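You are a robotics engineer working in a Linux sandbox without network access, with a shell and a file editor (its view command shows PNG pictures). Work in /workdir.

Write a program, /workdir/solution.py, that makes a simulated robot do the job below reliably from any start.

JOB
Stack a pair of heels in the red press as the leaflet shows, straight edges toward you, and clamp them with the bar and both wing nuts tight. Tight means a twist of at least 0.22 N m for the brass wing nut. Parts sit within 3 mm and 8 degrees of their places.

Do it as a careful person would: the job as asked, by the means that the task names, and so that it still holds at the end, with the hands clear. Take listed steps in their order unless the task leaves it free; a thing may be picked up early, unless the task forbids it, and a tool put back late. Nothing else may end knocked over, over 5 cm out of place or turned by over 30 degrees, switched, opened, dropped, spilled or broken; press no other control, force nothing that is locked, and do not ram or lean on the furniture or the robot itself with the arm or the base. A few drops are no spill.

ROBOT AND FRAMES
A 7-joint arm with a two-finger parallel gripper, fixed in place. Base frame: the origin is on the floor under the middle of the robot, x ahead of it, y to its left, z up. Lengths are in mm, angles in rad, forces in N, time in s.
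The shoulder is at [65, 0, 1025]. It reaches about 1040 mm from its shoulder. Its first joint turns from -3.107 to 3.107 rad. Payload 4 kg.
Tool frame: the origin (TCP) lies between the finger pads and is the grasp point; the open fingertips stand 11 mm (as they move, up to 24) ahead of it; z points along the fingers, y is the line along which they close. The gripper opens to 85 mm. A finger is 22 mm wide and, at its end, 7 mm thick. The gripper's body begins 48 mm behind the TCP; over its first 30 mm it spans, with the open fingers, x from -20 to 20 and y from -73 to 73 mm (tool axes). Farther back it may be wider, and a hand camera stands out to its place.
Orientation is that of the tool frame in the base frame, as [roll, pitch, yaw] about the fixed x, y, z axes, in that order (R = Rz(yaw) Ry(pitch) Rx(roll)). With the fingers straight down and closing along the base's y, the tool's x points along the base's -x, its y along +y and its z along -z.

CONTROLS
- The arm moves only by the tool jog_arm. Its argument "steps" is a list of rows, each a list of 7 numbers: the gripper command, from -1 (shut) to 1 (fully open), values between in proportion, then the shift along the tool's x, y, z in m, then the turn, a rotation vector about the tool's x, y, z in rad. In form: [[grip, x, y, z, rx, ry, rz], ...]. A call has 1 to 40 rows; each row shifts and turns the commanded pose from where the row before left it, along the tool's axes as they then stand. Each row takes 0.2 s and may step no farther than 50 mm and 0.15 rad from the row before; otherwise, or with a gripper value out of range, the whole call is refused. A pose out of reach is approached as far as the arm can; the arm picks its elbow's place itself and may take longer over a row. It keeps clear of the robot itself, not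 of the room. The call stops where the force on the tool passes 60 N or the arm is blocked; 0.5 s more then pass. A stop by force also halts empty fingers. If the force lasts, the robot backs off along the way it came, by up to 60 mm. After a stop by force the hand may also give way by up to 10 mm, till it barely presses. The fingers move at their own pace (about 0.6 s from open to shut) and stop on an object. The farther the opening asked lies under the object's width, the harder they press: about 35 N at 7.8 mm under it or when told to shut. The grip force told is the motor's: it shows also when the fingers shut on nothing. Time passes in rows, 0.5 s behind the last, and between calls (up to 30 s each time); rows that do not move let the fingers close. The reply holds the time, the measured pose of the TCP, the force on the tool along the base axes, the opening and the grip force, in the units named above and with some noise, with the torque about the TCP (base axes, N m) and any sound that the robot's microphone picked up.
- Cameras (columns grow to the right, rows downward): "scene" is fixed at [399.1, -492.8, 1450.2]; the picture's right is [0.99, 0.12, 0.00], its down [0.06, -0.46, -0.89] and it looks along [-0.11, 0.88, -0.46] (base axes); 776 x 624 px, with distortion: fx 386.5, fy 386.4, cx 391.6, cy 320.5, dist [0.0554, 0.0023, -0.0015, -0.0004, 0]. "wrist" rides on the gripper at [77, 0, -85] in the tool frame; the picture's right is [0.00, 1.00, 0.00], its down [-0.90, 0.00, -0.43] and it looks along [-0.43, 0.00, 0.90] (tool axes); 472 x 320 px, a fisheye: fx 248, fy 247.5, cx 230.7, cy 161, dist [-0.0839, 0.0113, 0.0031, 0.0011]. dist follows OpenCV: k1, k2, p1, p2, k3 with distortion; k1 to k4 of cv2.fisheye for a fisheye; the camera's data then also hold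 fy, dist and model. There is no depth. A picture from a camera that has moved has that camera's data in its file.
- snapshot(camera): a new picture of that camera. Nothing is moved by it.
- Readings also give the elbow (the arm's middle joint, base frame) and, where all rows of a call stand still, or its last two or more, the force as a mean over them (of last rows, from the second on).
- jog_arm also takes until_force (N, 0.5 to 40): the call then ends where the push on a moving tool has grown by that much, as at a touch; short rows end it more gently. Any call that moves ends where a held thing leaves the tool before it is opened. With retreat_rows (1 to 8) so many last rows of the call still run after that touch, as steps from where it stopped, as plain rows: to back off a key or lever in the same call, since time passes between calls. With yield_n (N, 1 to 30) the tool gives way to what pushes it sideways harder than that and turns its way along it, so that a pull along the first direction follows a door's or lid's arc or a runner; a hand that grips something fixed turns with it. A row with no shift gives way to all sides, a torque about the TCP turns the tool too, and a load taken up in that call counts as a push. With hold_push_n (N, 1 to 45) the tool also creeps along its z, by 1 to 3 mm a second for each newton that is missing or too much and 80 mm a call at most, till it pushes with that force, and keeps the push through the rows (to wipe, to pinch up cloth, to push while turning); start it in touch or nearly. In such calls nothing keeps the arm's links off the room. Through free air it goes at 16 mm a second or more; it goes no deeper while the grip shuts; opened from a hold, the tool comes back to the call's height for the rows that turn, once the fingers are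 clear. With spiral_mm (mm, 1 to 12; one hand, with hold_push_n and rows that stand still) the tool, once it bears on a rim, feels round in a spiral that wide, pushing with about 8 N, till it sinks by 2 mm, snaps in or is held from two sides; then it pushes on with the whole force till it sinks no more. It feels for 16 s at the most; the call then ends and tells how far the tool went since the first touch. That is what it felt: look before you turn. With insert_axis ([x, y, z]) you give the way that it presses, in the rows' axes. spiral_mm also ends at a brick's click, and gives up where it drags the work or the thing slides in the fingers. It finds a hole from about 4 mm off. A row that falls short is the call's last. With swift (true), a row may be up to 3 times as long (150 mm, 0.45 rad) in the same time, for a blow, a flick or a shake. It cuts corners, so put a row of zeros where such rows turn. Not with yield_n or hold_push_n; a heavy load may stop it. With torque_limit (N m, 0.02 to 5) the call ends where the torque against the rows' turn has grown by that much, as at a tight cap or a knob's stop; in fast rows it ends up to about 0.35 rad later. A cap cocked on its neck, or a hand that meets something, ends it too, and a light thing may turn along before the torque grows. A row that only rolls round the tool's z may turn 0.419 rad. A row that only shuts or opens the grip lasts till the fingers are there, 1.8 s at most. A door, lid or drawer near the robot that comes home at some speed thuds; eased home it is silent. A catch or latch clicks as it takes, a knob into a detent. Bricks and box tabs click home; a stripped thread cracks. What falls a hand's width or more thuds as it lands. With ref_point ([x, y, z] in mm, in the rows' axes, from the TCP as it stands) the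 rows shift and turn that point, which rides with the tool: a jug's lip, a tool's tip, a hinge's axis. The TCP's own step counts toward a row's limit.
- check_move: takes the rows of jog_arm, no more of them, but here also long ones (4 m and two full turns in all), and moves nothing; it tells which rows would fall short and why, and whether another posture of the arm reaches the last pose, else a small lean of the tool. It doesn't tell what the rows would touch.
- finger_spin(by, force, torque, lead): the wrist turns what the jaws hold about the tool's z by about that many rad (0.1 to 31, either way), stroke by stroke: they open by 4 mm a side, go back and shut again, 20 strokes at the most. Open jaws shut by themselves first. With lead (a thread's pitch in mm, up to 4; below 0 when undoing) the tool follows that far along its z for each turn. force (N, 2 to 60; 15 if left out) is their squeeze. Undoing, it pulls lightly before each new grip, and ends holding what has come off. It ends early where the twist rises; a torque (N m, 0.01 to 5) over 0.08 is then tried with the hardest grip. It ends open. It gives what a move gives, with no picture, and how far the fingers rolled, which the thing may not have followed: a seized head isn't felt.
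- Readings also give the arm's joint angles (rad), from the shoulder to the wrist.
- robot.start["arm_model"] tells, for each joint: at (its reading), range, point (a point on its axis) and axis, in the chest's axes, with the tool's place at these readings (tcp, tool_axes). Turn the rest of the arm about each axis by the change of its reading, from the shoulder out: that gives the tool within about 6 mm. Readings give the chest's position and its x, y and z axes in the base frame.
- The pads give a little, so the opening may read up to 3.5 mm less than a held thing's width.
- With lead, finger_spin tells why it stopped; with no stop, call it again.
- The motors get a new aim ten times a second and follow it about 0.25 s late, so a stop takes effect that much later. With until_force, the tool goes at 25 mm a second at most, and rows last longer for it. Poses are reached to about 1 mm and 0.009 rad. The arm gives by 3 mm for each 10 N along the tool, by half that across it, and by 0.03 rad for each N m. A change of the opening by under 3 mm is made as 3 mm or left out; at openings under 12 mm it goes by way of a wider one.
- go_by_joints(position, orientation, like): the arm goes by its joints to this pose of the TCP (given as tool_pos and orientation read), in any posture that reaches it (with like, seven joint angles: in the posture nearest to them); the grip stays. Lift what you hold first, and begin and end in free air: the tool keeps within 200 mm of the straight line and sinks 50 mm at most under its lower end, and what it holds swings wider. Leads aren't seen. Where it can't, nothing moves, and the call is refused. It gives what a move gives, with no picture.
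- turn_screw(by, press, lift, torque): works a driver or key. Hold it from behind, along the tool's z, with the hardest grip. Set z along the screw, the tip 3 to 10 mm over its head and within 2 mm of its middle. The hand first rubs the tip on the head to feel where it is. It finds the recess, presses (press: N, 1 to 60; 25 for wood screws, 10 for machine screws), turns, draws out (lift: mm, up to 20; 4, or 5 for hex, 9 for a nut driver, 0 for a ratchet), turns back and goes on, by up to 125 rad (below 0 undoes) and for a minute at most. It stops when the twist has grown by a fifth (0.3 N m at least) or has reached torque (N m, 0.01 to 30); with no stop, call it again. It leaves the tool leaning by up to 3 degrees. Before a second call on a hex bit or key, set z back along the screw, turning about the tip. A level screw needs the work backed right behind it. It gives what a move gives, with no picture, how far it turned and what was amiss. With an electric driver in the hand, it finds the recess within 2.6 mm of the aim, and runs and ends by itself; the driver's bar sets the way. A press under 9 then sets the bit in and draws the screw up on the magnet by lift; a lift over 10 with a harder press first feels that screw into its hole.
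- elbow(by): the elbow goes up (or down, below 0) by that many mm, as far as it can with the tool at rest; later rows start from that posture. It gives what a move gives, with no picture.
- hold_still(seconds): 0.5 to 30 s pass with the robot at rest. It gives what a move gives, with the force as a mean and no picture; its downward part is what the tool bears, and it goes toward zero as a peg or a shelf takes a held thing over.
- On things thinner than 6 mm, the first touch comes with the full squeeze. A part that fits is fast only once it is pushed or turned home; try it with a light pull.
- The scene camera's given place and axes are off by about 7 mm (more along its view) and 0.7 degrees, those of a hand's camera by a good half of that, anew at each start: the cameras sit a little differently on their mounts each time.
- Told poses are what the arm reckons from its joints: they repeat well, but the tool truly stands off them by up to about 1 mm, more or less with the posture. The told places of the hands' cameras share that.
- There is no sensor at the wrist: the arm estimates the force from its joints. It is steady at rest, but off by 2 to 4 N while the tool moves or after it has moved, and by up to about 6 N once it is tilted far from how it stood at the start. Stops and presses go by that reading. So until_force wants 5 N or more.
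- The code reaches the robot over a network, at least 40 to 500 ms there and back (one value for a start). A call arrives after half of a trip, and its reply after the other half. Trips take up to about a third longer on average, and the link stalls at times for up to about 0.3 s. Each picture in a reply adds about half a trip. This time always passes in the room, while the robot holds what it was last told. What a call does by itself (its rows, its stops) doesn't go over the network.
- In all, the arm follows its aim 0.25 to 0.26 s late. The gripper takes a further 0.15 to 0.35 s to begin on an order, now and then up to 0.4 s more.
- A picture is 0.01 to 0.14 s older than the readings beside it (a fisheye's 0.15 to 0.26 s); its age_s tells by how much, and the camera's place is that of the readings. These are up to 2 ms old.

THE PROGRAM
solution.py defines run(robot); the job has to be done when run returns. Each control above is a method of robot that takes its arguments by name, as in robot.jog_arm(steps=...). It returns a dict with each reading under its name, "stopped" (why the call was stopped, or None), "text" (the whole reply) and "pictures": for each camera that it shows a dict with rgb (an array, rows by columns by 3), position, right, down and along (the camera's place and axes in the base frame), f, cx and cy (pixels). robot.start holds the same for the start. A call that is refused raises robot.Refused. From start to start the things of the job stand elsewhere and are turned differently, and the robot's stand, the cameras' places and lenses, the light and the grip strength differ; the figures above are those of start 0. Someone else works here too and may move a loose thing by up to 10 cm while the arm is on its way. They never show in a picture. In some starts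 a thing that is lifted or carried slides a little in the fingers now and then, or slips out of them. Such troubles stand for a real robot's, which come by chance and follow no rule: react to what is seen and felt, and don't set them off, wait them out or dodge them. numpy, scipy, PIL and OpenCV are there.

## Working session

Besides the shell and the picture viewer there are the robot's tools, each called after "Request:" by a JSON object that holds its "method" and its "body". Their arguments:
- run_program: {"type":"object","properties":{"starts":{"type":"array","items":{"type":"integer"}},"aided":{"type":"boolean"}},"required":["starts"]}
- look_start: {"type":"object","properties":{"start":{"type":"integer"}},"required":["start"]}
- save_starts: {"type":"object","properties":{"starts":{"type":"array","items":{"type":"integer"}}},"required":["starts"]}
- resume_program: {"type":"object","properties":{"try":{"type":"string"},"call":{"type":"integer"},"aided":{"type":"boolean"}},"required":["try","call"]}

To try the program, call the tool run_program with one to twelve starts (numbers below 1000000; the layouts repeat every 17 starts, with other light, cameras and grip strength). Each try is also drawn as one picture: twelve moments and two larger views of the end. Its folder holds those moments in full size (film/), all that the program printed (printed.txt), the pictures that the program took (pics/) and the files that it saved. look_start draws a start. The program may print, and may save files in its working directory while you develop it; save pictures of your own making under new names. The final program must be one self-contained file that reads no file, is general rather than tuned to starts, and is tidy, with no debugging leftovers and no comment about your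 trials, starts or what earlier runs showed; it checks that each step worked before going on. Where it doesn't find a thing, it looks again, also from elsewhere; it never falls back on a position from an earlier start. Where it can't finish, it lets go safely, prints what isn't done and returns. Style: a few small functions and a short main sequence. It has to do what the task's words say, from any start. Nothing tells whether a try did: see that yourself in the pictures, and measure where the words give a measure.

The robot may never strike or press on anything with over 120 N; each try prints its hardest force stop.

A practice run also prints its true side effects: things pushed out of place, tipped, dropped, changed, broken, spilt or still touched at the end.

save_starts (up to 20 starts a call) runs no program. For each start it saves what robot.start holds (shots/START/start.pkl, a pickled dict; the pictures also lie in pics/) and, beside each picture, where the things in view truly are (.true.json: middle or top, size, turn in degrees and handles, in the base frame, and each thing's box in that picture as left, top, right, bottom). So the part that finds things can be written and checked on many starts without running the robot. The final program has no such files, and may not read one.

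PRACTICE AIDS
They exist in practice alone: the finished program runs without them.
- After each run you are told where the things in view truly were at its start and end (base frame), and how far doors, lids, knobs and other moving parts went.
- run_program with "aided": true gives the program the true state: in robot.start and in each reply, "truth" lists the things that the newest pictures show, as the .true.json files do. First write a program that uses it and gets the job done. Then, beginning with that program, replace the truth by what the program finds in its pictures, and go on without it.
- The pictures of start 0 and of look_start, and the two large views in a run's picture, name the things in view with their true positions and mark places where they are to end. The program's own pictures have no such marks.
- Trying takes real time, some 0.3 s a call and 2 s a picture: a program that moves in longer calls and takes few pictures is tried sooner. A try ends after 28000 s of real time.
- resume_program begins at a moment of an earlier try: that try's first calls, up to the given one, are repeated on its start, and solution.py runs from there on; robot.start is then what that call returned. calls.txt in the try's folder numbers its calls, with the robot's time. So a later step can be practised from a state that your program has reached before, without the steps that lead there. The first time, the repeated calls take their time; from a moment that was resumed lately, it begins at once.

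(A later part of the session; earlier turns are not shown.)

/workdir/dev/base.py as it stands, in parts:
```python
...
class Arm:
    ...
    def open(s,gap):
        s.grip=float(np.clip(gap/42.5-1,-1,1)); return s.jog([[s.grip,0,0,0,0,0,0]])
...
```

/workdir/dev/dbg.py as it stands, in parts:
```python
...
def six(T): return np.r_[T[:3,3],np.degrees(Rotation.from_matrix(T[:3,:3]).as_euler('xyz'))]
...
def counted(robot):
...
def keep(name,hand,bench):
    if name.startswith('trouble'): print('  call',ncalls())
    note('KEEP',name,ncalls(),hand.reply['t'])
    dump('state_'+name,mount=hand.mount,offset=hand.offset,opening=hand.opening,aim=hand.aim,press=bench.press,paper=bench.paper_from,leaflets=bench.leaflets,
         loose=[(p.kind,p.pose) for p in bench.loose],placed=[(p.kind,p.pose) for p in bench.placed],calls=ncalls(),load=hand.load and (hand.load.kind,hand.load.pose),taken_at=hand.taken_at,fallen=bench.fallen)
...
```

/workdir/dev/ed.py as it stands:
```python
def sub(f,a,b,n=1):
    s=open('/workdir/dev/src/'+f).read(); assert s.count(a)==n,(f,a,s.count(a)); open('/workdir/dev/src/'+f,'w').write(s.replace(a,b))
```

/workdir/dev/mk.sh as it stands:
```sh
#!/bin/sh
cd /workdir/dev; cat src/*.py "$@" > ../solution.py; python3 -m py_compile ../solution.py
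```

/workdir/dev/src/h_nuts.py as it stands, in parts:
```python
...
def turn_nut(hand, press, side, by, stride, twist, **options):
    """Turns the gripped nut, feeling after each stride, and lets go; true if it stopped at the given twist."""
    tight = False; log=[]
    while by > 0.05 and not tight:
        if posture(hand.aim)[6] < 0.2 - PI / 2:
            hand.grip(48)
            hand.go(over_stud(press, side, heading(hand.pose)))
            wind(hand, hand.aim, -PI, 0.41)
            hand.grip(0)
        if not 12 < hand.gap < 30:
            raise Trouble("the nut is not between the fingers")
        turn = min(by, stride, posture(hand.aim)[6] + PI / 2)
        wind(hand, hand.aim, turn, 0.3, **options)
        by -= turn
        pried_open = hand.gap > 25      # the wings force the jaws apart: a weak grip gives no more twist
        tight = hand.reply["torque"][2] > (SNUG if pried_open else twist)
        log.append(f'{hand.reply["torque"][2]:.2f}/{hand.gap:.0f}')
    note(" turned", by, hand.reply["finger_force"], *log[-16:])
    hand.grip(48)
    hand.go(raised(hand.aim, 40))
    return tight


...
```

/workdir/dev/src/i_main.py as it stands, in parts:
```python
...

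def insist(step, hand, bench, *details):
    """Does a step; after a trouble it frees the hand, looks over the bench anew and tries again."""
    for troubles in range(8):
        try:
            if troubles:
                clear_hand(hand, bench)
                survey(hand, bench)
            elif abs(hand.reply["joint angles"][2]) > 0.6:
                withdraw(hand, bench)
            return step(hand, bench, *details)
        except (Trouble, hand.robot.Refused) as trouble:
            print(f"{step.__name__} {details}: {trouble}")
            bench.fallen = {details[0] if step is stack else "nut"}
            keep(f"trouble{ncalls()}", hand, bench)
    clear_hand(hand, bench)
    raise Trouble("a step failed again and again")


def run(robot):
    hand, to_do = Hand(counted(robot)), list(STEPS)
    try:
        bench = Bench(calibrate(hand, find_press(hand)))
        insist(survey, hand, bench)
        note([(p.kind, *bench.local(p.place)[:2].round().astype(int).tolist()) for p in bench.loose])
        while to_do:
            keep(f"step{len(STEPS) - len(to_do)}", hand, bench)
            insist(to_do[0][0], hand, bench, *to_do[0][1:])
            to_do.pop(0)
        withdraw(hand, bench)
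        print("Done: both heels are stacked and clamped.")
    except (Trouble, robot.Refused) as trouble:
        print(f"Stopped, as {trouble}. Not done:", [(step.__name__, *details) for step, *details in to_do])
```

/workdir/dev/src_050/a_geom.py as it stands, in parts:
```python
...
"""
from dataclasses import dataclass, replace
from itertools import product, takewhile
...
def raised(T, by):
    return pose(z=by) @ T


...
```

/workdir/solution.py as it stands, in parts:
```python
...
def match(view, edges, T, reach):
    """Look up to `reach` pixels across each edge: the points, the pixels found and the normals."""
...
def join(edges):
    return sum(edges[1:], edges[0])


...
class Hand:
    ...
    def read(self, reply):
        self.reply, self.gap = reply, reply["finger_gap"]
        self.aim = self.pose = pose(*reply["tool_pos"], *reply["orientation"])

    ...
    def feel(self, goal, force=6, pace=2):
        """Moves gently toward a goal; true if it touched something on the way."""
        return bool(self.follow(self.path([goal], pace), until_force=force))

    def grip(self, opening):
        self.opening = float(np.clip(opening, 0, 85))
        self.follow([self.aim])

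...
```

Request:
{"method": "resume_program", "body": {"try": "044_start110", "call": 418}}

```text
start 110: the program ran to its end; ended at 1008 s after 165 calls; force stops 0; side effects: none; picture: runs/057_start110/film.png
truly, at the start (base frame, mm): cream heel lift middle [571.0, 147.0, 744.0], turned -26.0 degrees; cream heel lift middle [411.0, -111.0, 744.0], turned -177.0 degrees; orange heel lift middle [310.0, -70.0, 744.0], turned 32.0 degrees; orange heel lift middle [576.0, 264.0, 744.0], turned 96.0 degrees; brown heel lift middle [369.0, 82.0, 744.0], turned -62.0 degrees; brown heel lift middle [443.0, -198.0, 744.0], turned -160.0 degrees; black top piece middle [523.0, -106.0, 744.0], turned -112.0 degrees; black top piece middle [442.0, 326.0, 744.0], turned 88.0 degrees; press bar middle [287.0, 267.0, 746.0], turned -90.0 degrees; brass wing nut middle [325.0, -1.0, 748.0], turned -169.0 degrees; brass wing nut middle [392.0, 174.0, 748.0], turned 48.0 degrees; heel leaflet middle [742.0, 105.0, 873.0], turned -90.0 degrees; red lasting pin middle [428.0, 598.0, 764.0], turned -90.0 degrees; red lasting pin middle [393.0, 598.0, 764.0], turned -90.0 degrees; red lasting pin middle [428.0, 630.0, 764.0], turned -90.0 degrees; steel shank middle [493.0, 630.0, 762.0], turned -90.0 degrees
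truly, at the end (base frame, mm): cream heel lift middle [471.0, 65.0, 756.0], turned -90.0 degrees; orange heel lift middle [470.0, 66.0, 764.0], turned -90.0 degrees; orange heel lift middle [470.0, 144.0, 764.0], turned -90.0 degrees; brown heel lift middle [469.0, 143.0, 772.0], turned -90.0 degrees; brown heel lift middle [469.0, 65.0, 772.0], turned -89.0 degrees; black top piece middle [469.0, 65.0, 780.0], turned -90.0 degrees; black top piece middle [468.0, 144.0, 780.0], turned -90.0 degrees; press bar middle [467.0, 105.0, 792.0], turned -90.0 degrees; brass wing nut middle [325.0, -1.0, 748.0], turned -169.0 degrees; brass wing nut middle [468.0, 201.0, 805.0], turned -165.0 degrees; heel leaflet middle [742.0, 105.0, 873.0], turned -90.0 degrees
044_start110 1.6669588068497292
43.83 2  turned 0.01 32.1 0.11/17 0.07/17 0.08/17 0.06/17 0.05/17 0.01/17 0.05/17 0.10/17 0.25/17 0.25/17 0.15/17 0.26/17 0.17/17
43.73 94  turned 0.01 32.6 0.06/17 0.13/17 0.04/17 0.00/17 0.12/17 0.16/17 0.20/17 0.08/17 0.07/17 0.01/17 0.17/17 0.15/17 0.11/17
43.28 5  turned 0.01 32.1 0.21/17 0.25/17 0.11/17 0.16/17 0.17/17 0.11/17 0.14/17 0.19/17 0.14/17 0.09/17 0.08/17 0.12/17 0.10/17
43.09 97  turned 0.01 31.4 0.19/17 0.27/17 0.27/17 0.21/17 0.23/17 0.27/17 0.33/17 0.25/17 0.19/17 0.04/17 0.05/17 0.17/17 0.09/17
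42.88 8  turned 0.01 31.8 0.19/17 0.09/17 0.12/17 0.13/17 0.16/17 0.21/17 0.20/17 0.19/17 0.12/17 0.09/17 0.02/17 0.08/17 0.02/17
42.52 101  turned 0.01 32.2 0.19/17 0.23/17 0.17/17 0.25/17 0.23/17 0.22/17 0.16/17 0.18/17 0.14/17 0.08/17 0.18/17 0.22/17 0.22/17
42.19 12  turned 0.01 32.2 0.20/17 0.24/17 0.22/17 0.26/17 0.29/17 0.25/17 0.15/17 0.22/17 0.11/17 0.15/17 0.14/17 0.21/17 0.19/17
41.84 104
```

Request:
{"method": "resume_program", "body": {"try": "050_start117", "call": 490}}

```text
start 117: the program ran to its end; ended at 1102 s after 169 calls; force stops 0; side effects: none; picture: runs/058_start117/film.png
truly, at the start (base frame, mm): cream heel lift middle [324.0, 635.0, 744.0], turned -155.0 degrees; cream heel lift middle [463.0, 201.0, 744.0], turned -143.0 degrees; orange heel lift middle [510.0, 314.0, 744.0], turned -103.0 degrees; orange heel lift middle [231.0, 593.0, 744.0], turned -31.0 degrees; brown heel lift middle [273.0, 717.0, 744.0], turned 96.0 degrees; brown heel lift middle [524.0, 469.0, 744.0], turned -29.0 degrees; black top piece middle [613.0, 369.0, 744.0], turned 174.0 degrees; black top piece middle [361.0, 788.0, 744.0], turned -144.0 degrees; press bar middle [311.0, 351.0, 746.0], turned -28.0 degrees; brass wing nut middle [294.0, 490.0, 748.0], turned 144.0 degrees; brass wing nut middle [567.0, 254.0, 748.0], turned 88.0 degrees
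truly, at the end (base frame, mm): cream heel lift middle [428.0, 451.0, 756.0], turned -44.0 degrees; cream heel lift middle [373.0, 505.0, 756.0], turned -45.0 degrees; orange heel lift middle [372.0, 504.0, 764.0], turned -45.0 degrees; orange heel lift middle [426.0, 449.0, 764.0], turned -45.0 degrees; brown heel lift middle [426.0, 449.0, 772.0], turned -45.0 degrees; brown heel lift middle [371.0, 504.0, 772.0], turned -45.0 degrees; black top piece middle [371.0, 503.0, 780.0], turned -45.0 degrees; black top piece middle [426.0, 449.0, 780.0], turned -45.0 degrees; press bar middle [398.0, 476.0, 792.0], turned -45.0 degrees; brass wing nut middle [294.0, 490.0, 748.0], turned 144.0 degrees; brass wing nut middle [330.0, 544.0, 805.0], turned -105.0 degrees; heel leaflet middle [597.0, 631.0, 873.0], turned -42.0 degrees
050_start117 2.11553374936208
43.87 23  turned 0.01 37.1 0.06/17 0.11/17 0.13/17 0.04/17 0.09/17 0.09/17 0.11/17 0.07/17 0.12/17 0.07/17 0.12/17 0.10/17 0.12/17
43.61 114  turned 0.01 36.7 0.12/17 0.03/17 0.08/17 0.08/17 0.10/17 0.13/17 0.02/17 0.10/17 0.10/17 0.17/17 0.21/17 0.19/17 0.12/17
43.6 25  turned 0.01 36.3 0.02/17 0.09/17 0.16/17 0.09/17 0.03/17 0.12/17 0.09/17 0.12/17 0.14/17 0.07/17 -0.02/17 0.06/17 0.06/17
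42.88 116  turned 0.01 37.0 0.20/17 0.24/17 0.21/17 0.23/17 0.17/17 0.18/17 0.14/17 0.17/17 0.19/17 0.18/17 0.19/17 0.20/17 0.15/17
42.92 27  turned 0.01 36.3 0.15/17 0.11/17 0.15/17 0.10/17 0.05/17 0.15/17 0.13/17 0.09/17 -0.02/17 0.01/17 0.04/17 0.01/17 0.13/17
42.64 118  turned 0.01 36.7 0.21/17 0.20/17 0.13/17 0.15/17 0.15/17 0.04/17 0.08/17 0.09/17 0.09/17 0.16/17 0.13/17 0.13/17 0.16/17
42.2 29  turned 0.01 36.7 0.11/17 0.14/17 0.17/17 0.18/17 0.13/17 0.10/17 0.15/17 0.13/17 0.04/17 0.08/17 0.03/17 0.04/17 0.08/17
41.83 120
```

```bash
cd /workdir/dev && cp -r src src_058 && cat src/g_handle.py
```

```text
# ---------------------------------------------------------------- taking and putting down

@dataclass
class Grasp:
    """A way to hold a part. The pads meet it round `at`, in the frame that the part rests on."""
    at: tuple
    yaw: float
    width: float
    lean: float = 0.0
    height: float = 1.0      # of the fingers' lowest corner
    play: float = 10.0       # how much wider the jaws come down
    follow: float = 0.0      # the share of a lying nut's roll that the hand takes on
    doubt: float = 4.5       # how far the shut jaws may be off the width

    def tool(self, part, up=0.0):
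        T = pose(ry=-self.follow * part.pose[2, 0]) @ downward(self.yaw, self.lean)
        T[:2, 3] = self.at - carry(T, [-7 * np.sign(self.lean), 0, fingertip(self.width) - 4])[:2]
        T[2, 3] = self.height + up - carry(T, hand_points(self.width))[:, 2].min()
        return part.place @ T


BY_WING_TIPS = Grasp((0, -7), PI / 2, 38, height=-0.5, play=7, follow=0.55)
BY_HUB = Grasp((0, 0), 0, 2 * HUB, height=2.5)


def square_grasp(kind, yaw):
    """The grasp with which a lift or the bar goes into the press."""
    if kind == "bar":
        return Grasp((-9 * np.cos(yaw), 0), yaw, 34, height=2)
    return Grasp((0, (LAYERS[kind] - 25) / 2), yaw, LAYERS[kind] + 29)


def wanted_grasps(part, side):
    """The grasps that get a part on its way to one side of the press."""
    if part.kind == "nut":
        return [BY_WING_TIPS] if part.on_its_side else [BY_HUB, replace(BY_HUB, yaw=PI)]
    yaws = (0, PI) if part.kind == "bar" else [PI * (side > 0)]
    return [replace(square_grasp(part.kind, yaw), play=play) for play in (10, 6) for yaw in yaws]


def any_grasps(part):
    """All the grasps that will do to move a part, the surest first."""
    if part.kind == "bar":
        grasps = [Grasp((0, 0), 0, 34, height=height) for height in (2, 7)]
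    elif part.kind == "nut" and part.on_its_side:
        grasps = [replace(BY_WING_TIPS, at=(0, y), doubt=15) for y in (-4.5, -9, 0)]
        grasps += [Grasp((x, 0), 0, 21, height=0, doubt=15) for x in (-10, 10)]    # a finger jams between the wings
    elif part.kind == "nut":
        grasps = [BY_HUB, Grasp((0, 0), PI / 2, 38, height=6)]
    else:
        radius = LAYERS[part.kind]
        corner = np.hypot(0.936 * radius, 29)
        grasps = [square_grasp(part.kind, 0), Grasp((0, -2), PI / 2, 2 * radius)]
        for side in (-1, 1):
            way = np.array([side * 0.936 * radius, -29]) / corner
            grasps += [Grasp([0, 2] + way * (corner - radius) / 2, np.arctan2(way[0], -way[1]), corner + radius)]
    return [replace(grasp, yaw=grasp.yaw + turn, lean=lean, play=play)
            for lean, play, grasp, turn in product((0, 0.3, -0.3, 0.55, 0.8, 1.0), (10, 5), grasps, (0, PI))]


def workable(bench, grasp, part, but, margin, spare=0.0):
    """Whether the arm reaches a grasp, the hand finds room there, and it has not failed before."""
    T = grasp.tool(part)
    points = [carry(raised(T, up), hand_points(grasp.width + grasp.play)) for up in (0, 12)]
    return (in_reach(T, spare) and in_reach(raised(T, 110), spare) and bench.room(np.vstack(points), but) > margin
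            and not any(np.all(abs(T - miss) < [0.22, 0.22, 0.22, 5]) for miss in bench.misses))


def look_again(hand, bench, part):
    """Fits a part anew from close by; false if it is not there."""
    seen = bench.refit(hand.look(), part)
    note("near", part.kind, seen.share, six(inv(part.pose) @ seen.pose))
    if seen.share > 0.4:
        part.pose = seen.pose
    return seen.share > 0.4


def close_in(hand, bench, part, grasp):
    """Comes down over a part, looking at it on the way; false if things no longer lie as planned."""
    hand.opening = grasp.width + grasp.play
    travel(hand, bench, raised(grasp.tool(part), 105))
    view = hand.look()
    bench.loose.remove(part)
    for seen in sorted([*bench.sight(view), bench.refit(view, part)], key=lambda seen: seen.share):
        if seen.share > (0.5 if apart(seen.place, part.place) < 20 else 0.7):
            bench.add(seen)
    same = [seen for seen in bench.loose if seen.kind == part.kind and apart(seen.place, part.place) < 20
            and seen.on_its_side == part.on_its_side]
    if not same:
        note("not there", part.kind)
        bench.misses.append(grasp.tool(part))
        if len(bench.loose + bench.placed) < len(STOCK):
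            survey(hand, bench)
        return False
    turn = wrap(heading(same[0].place) - heading(part.place))
    either_way = part.kind in ("bar", "nut") and not part.on_its_side
    part.pose = same[0].pose @ pose(rz=PI * (either_way and abs(turn) > PI / 2))
    bench.loose[bench.loose.index(same[0])] = part
    if not workable(bench, grasp, part, part, 1.0):
        note("not workable", part.kind, six(inv(bench.frame) @ part.pose))
        return False
    travel(hand, bench, raised(grasp.tool(part), 105))
    hand.go(grasp.tool(part, 30))
    if not look_again(hand, bench, part):
        bench.misses.append(grasp.tool(part))
        return False
    return True


def take(hand, bench, part, grasp):
    """Picks a part up; false if it has to be planned anew."""
    if not close_in(hand, bench, part, grasp):
        return False
    goal, roll = grasp.tool(part), part.pose[2, 0]
    hand.go(grasp.tool(part, 20))
    touched = hand.feel(grasp.tool(part, -14 * (bench.bears(part) and grasp.height < 5)), pace=3)
    level = carry(inv(part.place) @ hand.pose, hand_points(hand.gap))[:, 2].min() + 0.3 if touched else 0.0
    if level > 4:
        note("missed", part.kind, level, six(inv(bench.frame) @ goal))
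        bench.misses.append(goal)
    else:
        hand.go(grasp.tool(part, level))
    if level > 4 or grasp.follow and look_again(hand, bench, part) and abs(part.pose[2, 0] - roll) > 0.17:
        note("backing off")
        hand.go(grasp.tool(part, 30))
        return False
    hand.grip(grasp.width - 20)      # the full grip, yet jaws that lose their load do not snap shut on a pin
    note("took", part.kind, "level", level, "gap", hand.gap, grasp.width, "at", six(inv(bench.frame) @ part.pose).round(), hand.reply["t"])
    bench.loose.remove(part)
    if abs(hand.gap - grasp.width) > grasp.doubt:
        bench.misses.append(goal)
        hand.grip(grasp.width + grasp.play)
        raise Trouble(f"the {part.kind} part is not in the fingers")
    hand.load, hand.taken_at = Part(part.kind, inv(hand.pose) @ raised(part.pose, level)), hand.pose
    hand.load.pose[1, 3] = (inv(goal) @ part.pose)[1, 3]
    return True


def let_go(hand, by=12):
    """Opens the jaws by so much and rises; gives the part as it was left."""
    part = Part(hand.load.kind, hand.pose @ hand.load.pose)
    hand.load = None
    hand.grip(hand.gap + by)
    hand.go(raised(hand.aim, 45))
    return part


def touch_down(hand, goal):
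    """Lowers the load till it bears; it may have slid in the fingers, but not by much."""
    hand.feel(raised(goal, -10), force=5)
    if hand.pose[2, 3] > goal[2, 3] + 8:
        raise Trouble(f"something lies where the {hand.load.kind} part was to go")


def put_down(hand, bench, goal):
    travel(hand, bench, raised(goal, 20))
    touch_down(hand, goal)
    bench.loose.append(let_go(hand))


def free_places(bench, near):
    """Places on the bench, the nearest to a pose first."""
    xs, ys = np.arange(-270, 271, 30), np.arange(-135, 111, 35)
    return sorted((bench.frame @ pose(x, y) for x, y in product(xs, ys)), key=lambda place: apart(place, near))


def shift(hand, bench, part, wanted):
    """Moves a part to where the wanted grasp can be had; false if it cannot be taken."""
    here = part.place
    spots = [Part(part.kind, pose(*place[:3, 3], rz=heading(here) + turn) @ inv(here) @ part.pose)
             for place, turn in product(free_places(bench, here), sorted(np.arange(-PI, PI, PI / 6), key=abs))]
    for margin, space in ((4, 25), (4, 10), (1.5, 10)):
        grasps = [grasp for grasp in any_grasps(part) if workable(bench, grasp, part, part, margin)]
        roomy = [moved for moved in spots if grasps and bench.room(moved.corners, part) > space
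                 and all(workable(bench, wanted, lying, part, 2 * margin, 0.2) for lying in postures(moved))]
        for grasp, moved in product(grasps, roomy):
            if workable(bench, grasp, moved, part, margin + 2, 0.1):
                note("shift", part.kind, "yaw", grasp.yaw, "w", grasp.width, "lean", grasp.lean, bench.local(here)[:2], bench.local(moved.place)[:2], margin, space)
                if take(hand, bench, part, grasp):
                    put_down(hand, bench, moved.place @ inv(part.place) @ hand.taken_at)
                return True
    return False


def nudge(hand, bench, part):
    """Pushes a part that cannot be taken out into the open with the shut fingers; false if there is no way."""
    middle, ways = np.r_[part.middle[:2], max(part.corners[:, 2].min(), bench.frame[2, 3])], []
    for yaw, turn, up in product(np.arange(0, 2 * PI, PI / 8), (PI / 2, -PI / 2, 0, PI), (2, 14)):
        way = np.array([np.cos(yaw), np.sin(yaw), 0])
        behind = middle + way * (((part.corners - middle) @ way).min() - 14)
        start, end = (pose(*behind + way * s + [0, 0, up + fingertip(0)]) @ downward(yaw + turn) for s in (0, 55))
        fingers = np.vstack([carry(pose(*way * s) @ start, hand_points(0)) for s in range(0, 56, 11)])
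        swept = np.vstack([part.corners + way * s + [0, 0, 4] for s in range(9, 46, 9)])
        if (middle[2] + up < part.corners[:, 2].max() - 3 and in_reach(start) and in_reach(end)
                and np.all(abs(bench.local(end)[:2] - [0, -25]) < [300, 150])
                and bench.room(fingers, part) > 1.5 and bench.room(swept, part) > -2):
            ways.append((bench.room(part.corners + way * 45 + [0, 0, 4], part) - up, start, end))
    if not ways:
        return False
    _, start, end = max(ways, key=lambda way: way[0])
    note("nudge", part.kind, six(inv(bench.frame) @ part.pose), six(inv(bench.frame) @ start), bench.local(end))
    hand.opening = 0
    travel(hand, bench, raised(start, 25))
    if not hand.feel(start, pace=3):
        hand.feel(end, force=10, pace=4)
    survey(hand, bench)
    return True


def fetch(hand, bench, kind, side):
    """Takes a part of a kind with a wanted grasp, moving it first if need be. Fallen parts go first."""
    bench.fallen &= {kind}
    for _ in range(10):
        parts = sorted((part for part in bench.loose if part.kind == kind),
                       key=lambda part: (bench.bears(part), part.on_its_side, apart(part.pose, bench.frame)))
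        parts = [part for part in parts if not bench.bears(part)] or parts
        plan = next(((part, grasp) for part in parts for grasp in wanted_grasps(part, side)
                     if bench.bears(part) and workable(bench, grasp, part, part, 2.5)), None)
        if plan and take(hand, bench, *plan):
            return
        if not (plan or any(shift(hand, bench, part, wanted_grasps(part, side)[0]) for part in parts)
                or any(nudge(hand, bench, part) for part in parts)):
            break
    raise Trouble(f"no {kind} part was found that can be taken")


# ---------------------------------------------------------------- into the press

def see_plate(view, bench, side):
    """The press's pose by one end of its plate."""
    edges = PLATE_EDGES.where(side * PLATE_EDGES.points[:, 0] > 20)
    press, share = refine(view, edges, bench.press, [2, 2, 1, 0.002, 0.002, 0.005])
    if share < 0.4:
        raise Trouble("the press is not seen well")
    return press


def see_load(hand, view):
    """Fits the load anew: it may have slid in the fingers, and rubber squashes between them."""
    load, edges = hand.load, MODELS[hand.load.kind].edges
    if load.kind != "nut":
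        x, y, _ = carry(load.pose, edges.points).T
        in_view = view.shows(edges.seen(view, hand.pose @ load.pose)[1])
        edges = edges.where(in_view & (x > -45) & ((abs(x) > 15) | (abs(y) < 12)))
        edges = replace(edges, points=edges.points * [1, min(1, hand.gap / square_grasp(load.kind, 0).width), 1])
    T, share = refine(view, edges, hand.pose @ load.pose, [3, 1, 0.7, 0.02, 0.03, 0.05], least=1)
    slid = max((refine(view, edges, hand.pose @ pose(x, 0, z) @ load.pose, [4, 1, 3, 0.02, 0.05, 0.05], least=1)
                for x in range(-12, 13, 3) for z in (0, 4)), key=lambda found: found[1])
    note(" load", share, slid[1], six(inv(hand.pose @ load.pose) @ T)[:3], six(inv(hand.pose @ load.pose) @ slid[0]))
    if slid[1] > share + 0.2:
        T, share = slid
        load.pose = inv(hand.pose) @ T
    if share < 0.45:
        raise Trouble(f"the {load.kind} part is not seen well in the fingers")
    return inv(hand.pose) @ T


def line_up(hand, bench, seat, height):
    """Brings the load right over its seat (press frame) by looking at both; gives the seat's pose."""
    held, target, lag = hand.load.pose, bench.press @ seat, np.zeros(2)
    travel(hand, bench, raised(target, height + 18 - seat[2, 3]) @ inv(held))
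    for clearance in (14, 6, 6, 6, 6):
        goal = pose(*lag) @ raised(target, height + clearance - seat[2, 3]) @ inv(held)
        hand.go(raised(goal, 4), goal)
        view, lag = hand.look(), (goal - hand.pose)[:2, 3]
        target = see_plate(view, bench, np.sign(bench.local(view.pose)[0])) @ seat
        held = see_load(hand, view)
        off = inv(target) @ hand.pose @ held
        note(" line_up", "off", six(off), "lag", lag)
        if clearance < 10 and np.hypot(*off[:2, 3]) < 0.6 and abs(heading(off)) < 0.015:
            break
    hand.load.pose = held
    return target


def turned_to(hand, seat, side):
    """A seat, half a turn round if need be, in which the load has the camera standing out to one side."""
    return seat @ pose(rz=PI * round(heading(downward(PI * (side > 0)) @ hand.load.pose) / PI))


def fell_home(bench, kind, seat):
    """Whether a part that left the fingers has landed on its seat."""
    for part in bench.loose:
        off = inv(bench.press @ seat) @ part.pose
        square = off[2, 2] > 0.99 and abs(off[0, 1]) < 0.08 and (kind == "bar" or off[0, 0] > 0)
        if part.kind == kind and square and np.hypot(*off[:2, 3]) < 2.5 and -5 < off[2, 3] < 3:
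            bench.loose.remove(part)
            bench.placed.append(part)
            return True
    return False


def stack(hand, bench, kind, side):
    """Slides a lift down its two pins, or the bar down the studs."""
    seat, top = pose(side * HEEL_X, 0, [*LAYERS, "bar"].index(kind) * LIFT), PIN_TOP
    if kind == "bar":
        seat[0, 3], top = 0, STUD_TOP
    if fell_home(bench, kind, seat):
        return
    fetch(hand, bench, kind, side)
    for _ in range(2):
        target = line_up(hand, bench, turned_to(hand, seat, side), top)
        hand.feel(raised(hand.aim, seat[2, 3] - top - 14), force=10)
        if (inv(target) @ hand.pose @ hand.load.pose)[2, 3] > top - seat[2, 3] - 4:
            hand.follow([hand.aim] * 2, hold_push_n=10, spiral_mm=4)
            note("spiral")
        off = inv(target) @ hand.pose @ hand.load.pose
        note("down", kind, side, six(off), hand.reply["wrist_force"], hand.reply["t"])
        if abs(off[2, 3]) < 4.5:
            bench.placed.append(let_go(hand))
            return
    raise Trouble(f"the {kind} part did not slide down to its seat")
```

```bash
cd /workdir/dev && cat > /tmp/e.py <<'EOF'
from ed import sub
f='i_main.py'
sub(f,'''def insist(step''','''def back_off(hand):
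    """Sets down whatever could not be put back, right where it is, and lifts the open hand clear."""
    with suppress(Trouble, hand.robot.Refused):
        if hand.load:
            hand.feel(raised(hand.aim, -150), force=5, pace=4)
    hand.load = None
    with suppress(hand.robot.Refused):
        hand.grip(max(hand.gap + 10, 30))
        hand.feel(raised(hand.aim, 60), force=20, pace=4)


def insist(step''')
sub(f,'''in to_do])
''','''in to_do])
        back_off(hand)
''')
sub('a_geom.py','from dataclasses import','from contextlib import suppress\nfrom dataclasses import')
f='h_nuts.py'
sub(f,'''    tight = False; log=[]
''','''    reached = False
    log=[]
''')
sub(f,'while by > 0.05 and not tight:','while by > 0.05 and not reached:')
sub(f,'        tight = hand.reply','        reached = hand.reply')
sub(f,'    return tight\n','    return reached\n')
EOF
PYTHONPATH=. python3 /tmp/e.py
cat > final.py <<'EOF'
import glob,re
s=''.join(open(f).read() for f in sorted(glob.glob('/workdir/dev/src/*.py')))
s=''.join(l for l in s.splitlines(True) if not re.match(r'\s*(note\(|keep\(|log=\[\]|log\.append)',l))
s=s.replace('counted(robot)','robot')
s=re.sub(r'\n+(# -{10,})',r'\n\n\n\1',s)
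s=re.sub(r'\n{4,}','\n\n\n',s).rstrip()+'\n'
open('/workdir/solution.py','w').write(s)
compile(s,'solution.py','exec')
print(len(s.splitlines()),'lines; longest',max(map(len,s.splitlines())))
for w in ('note','keep(','six(','ncalls','counted','open(','log='):
    for i,l in enumerate(s.splitlines()):
        if w in l: print(w,i+1,l)
EOF
python3 final.py; python3 -m pyflakes ../solution.py 2>&1 | head; cp ../solution.py final_059.py; ./mk.sh dbg.py
```

```text
1321 lines; longest 122
counted 732         """Enters the surest of some sightings as the loose parts; true if all parts are accounted for."""
python3.13: No module named pyflakes
```

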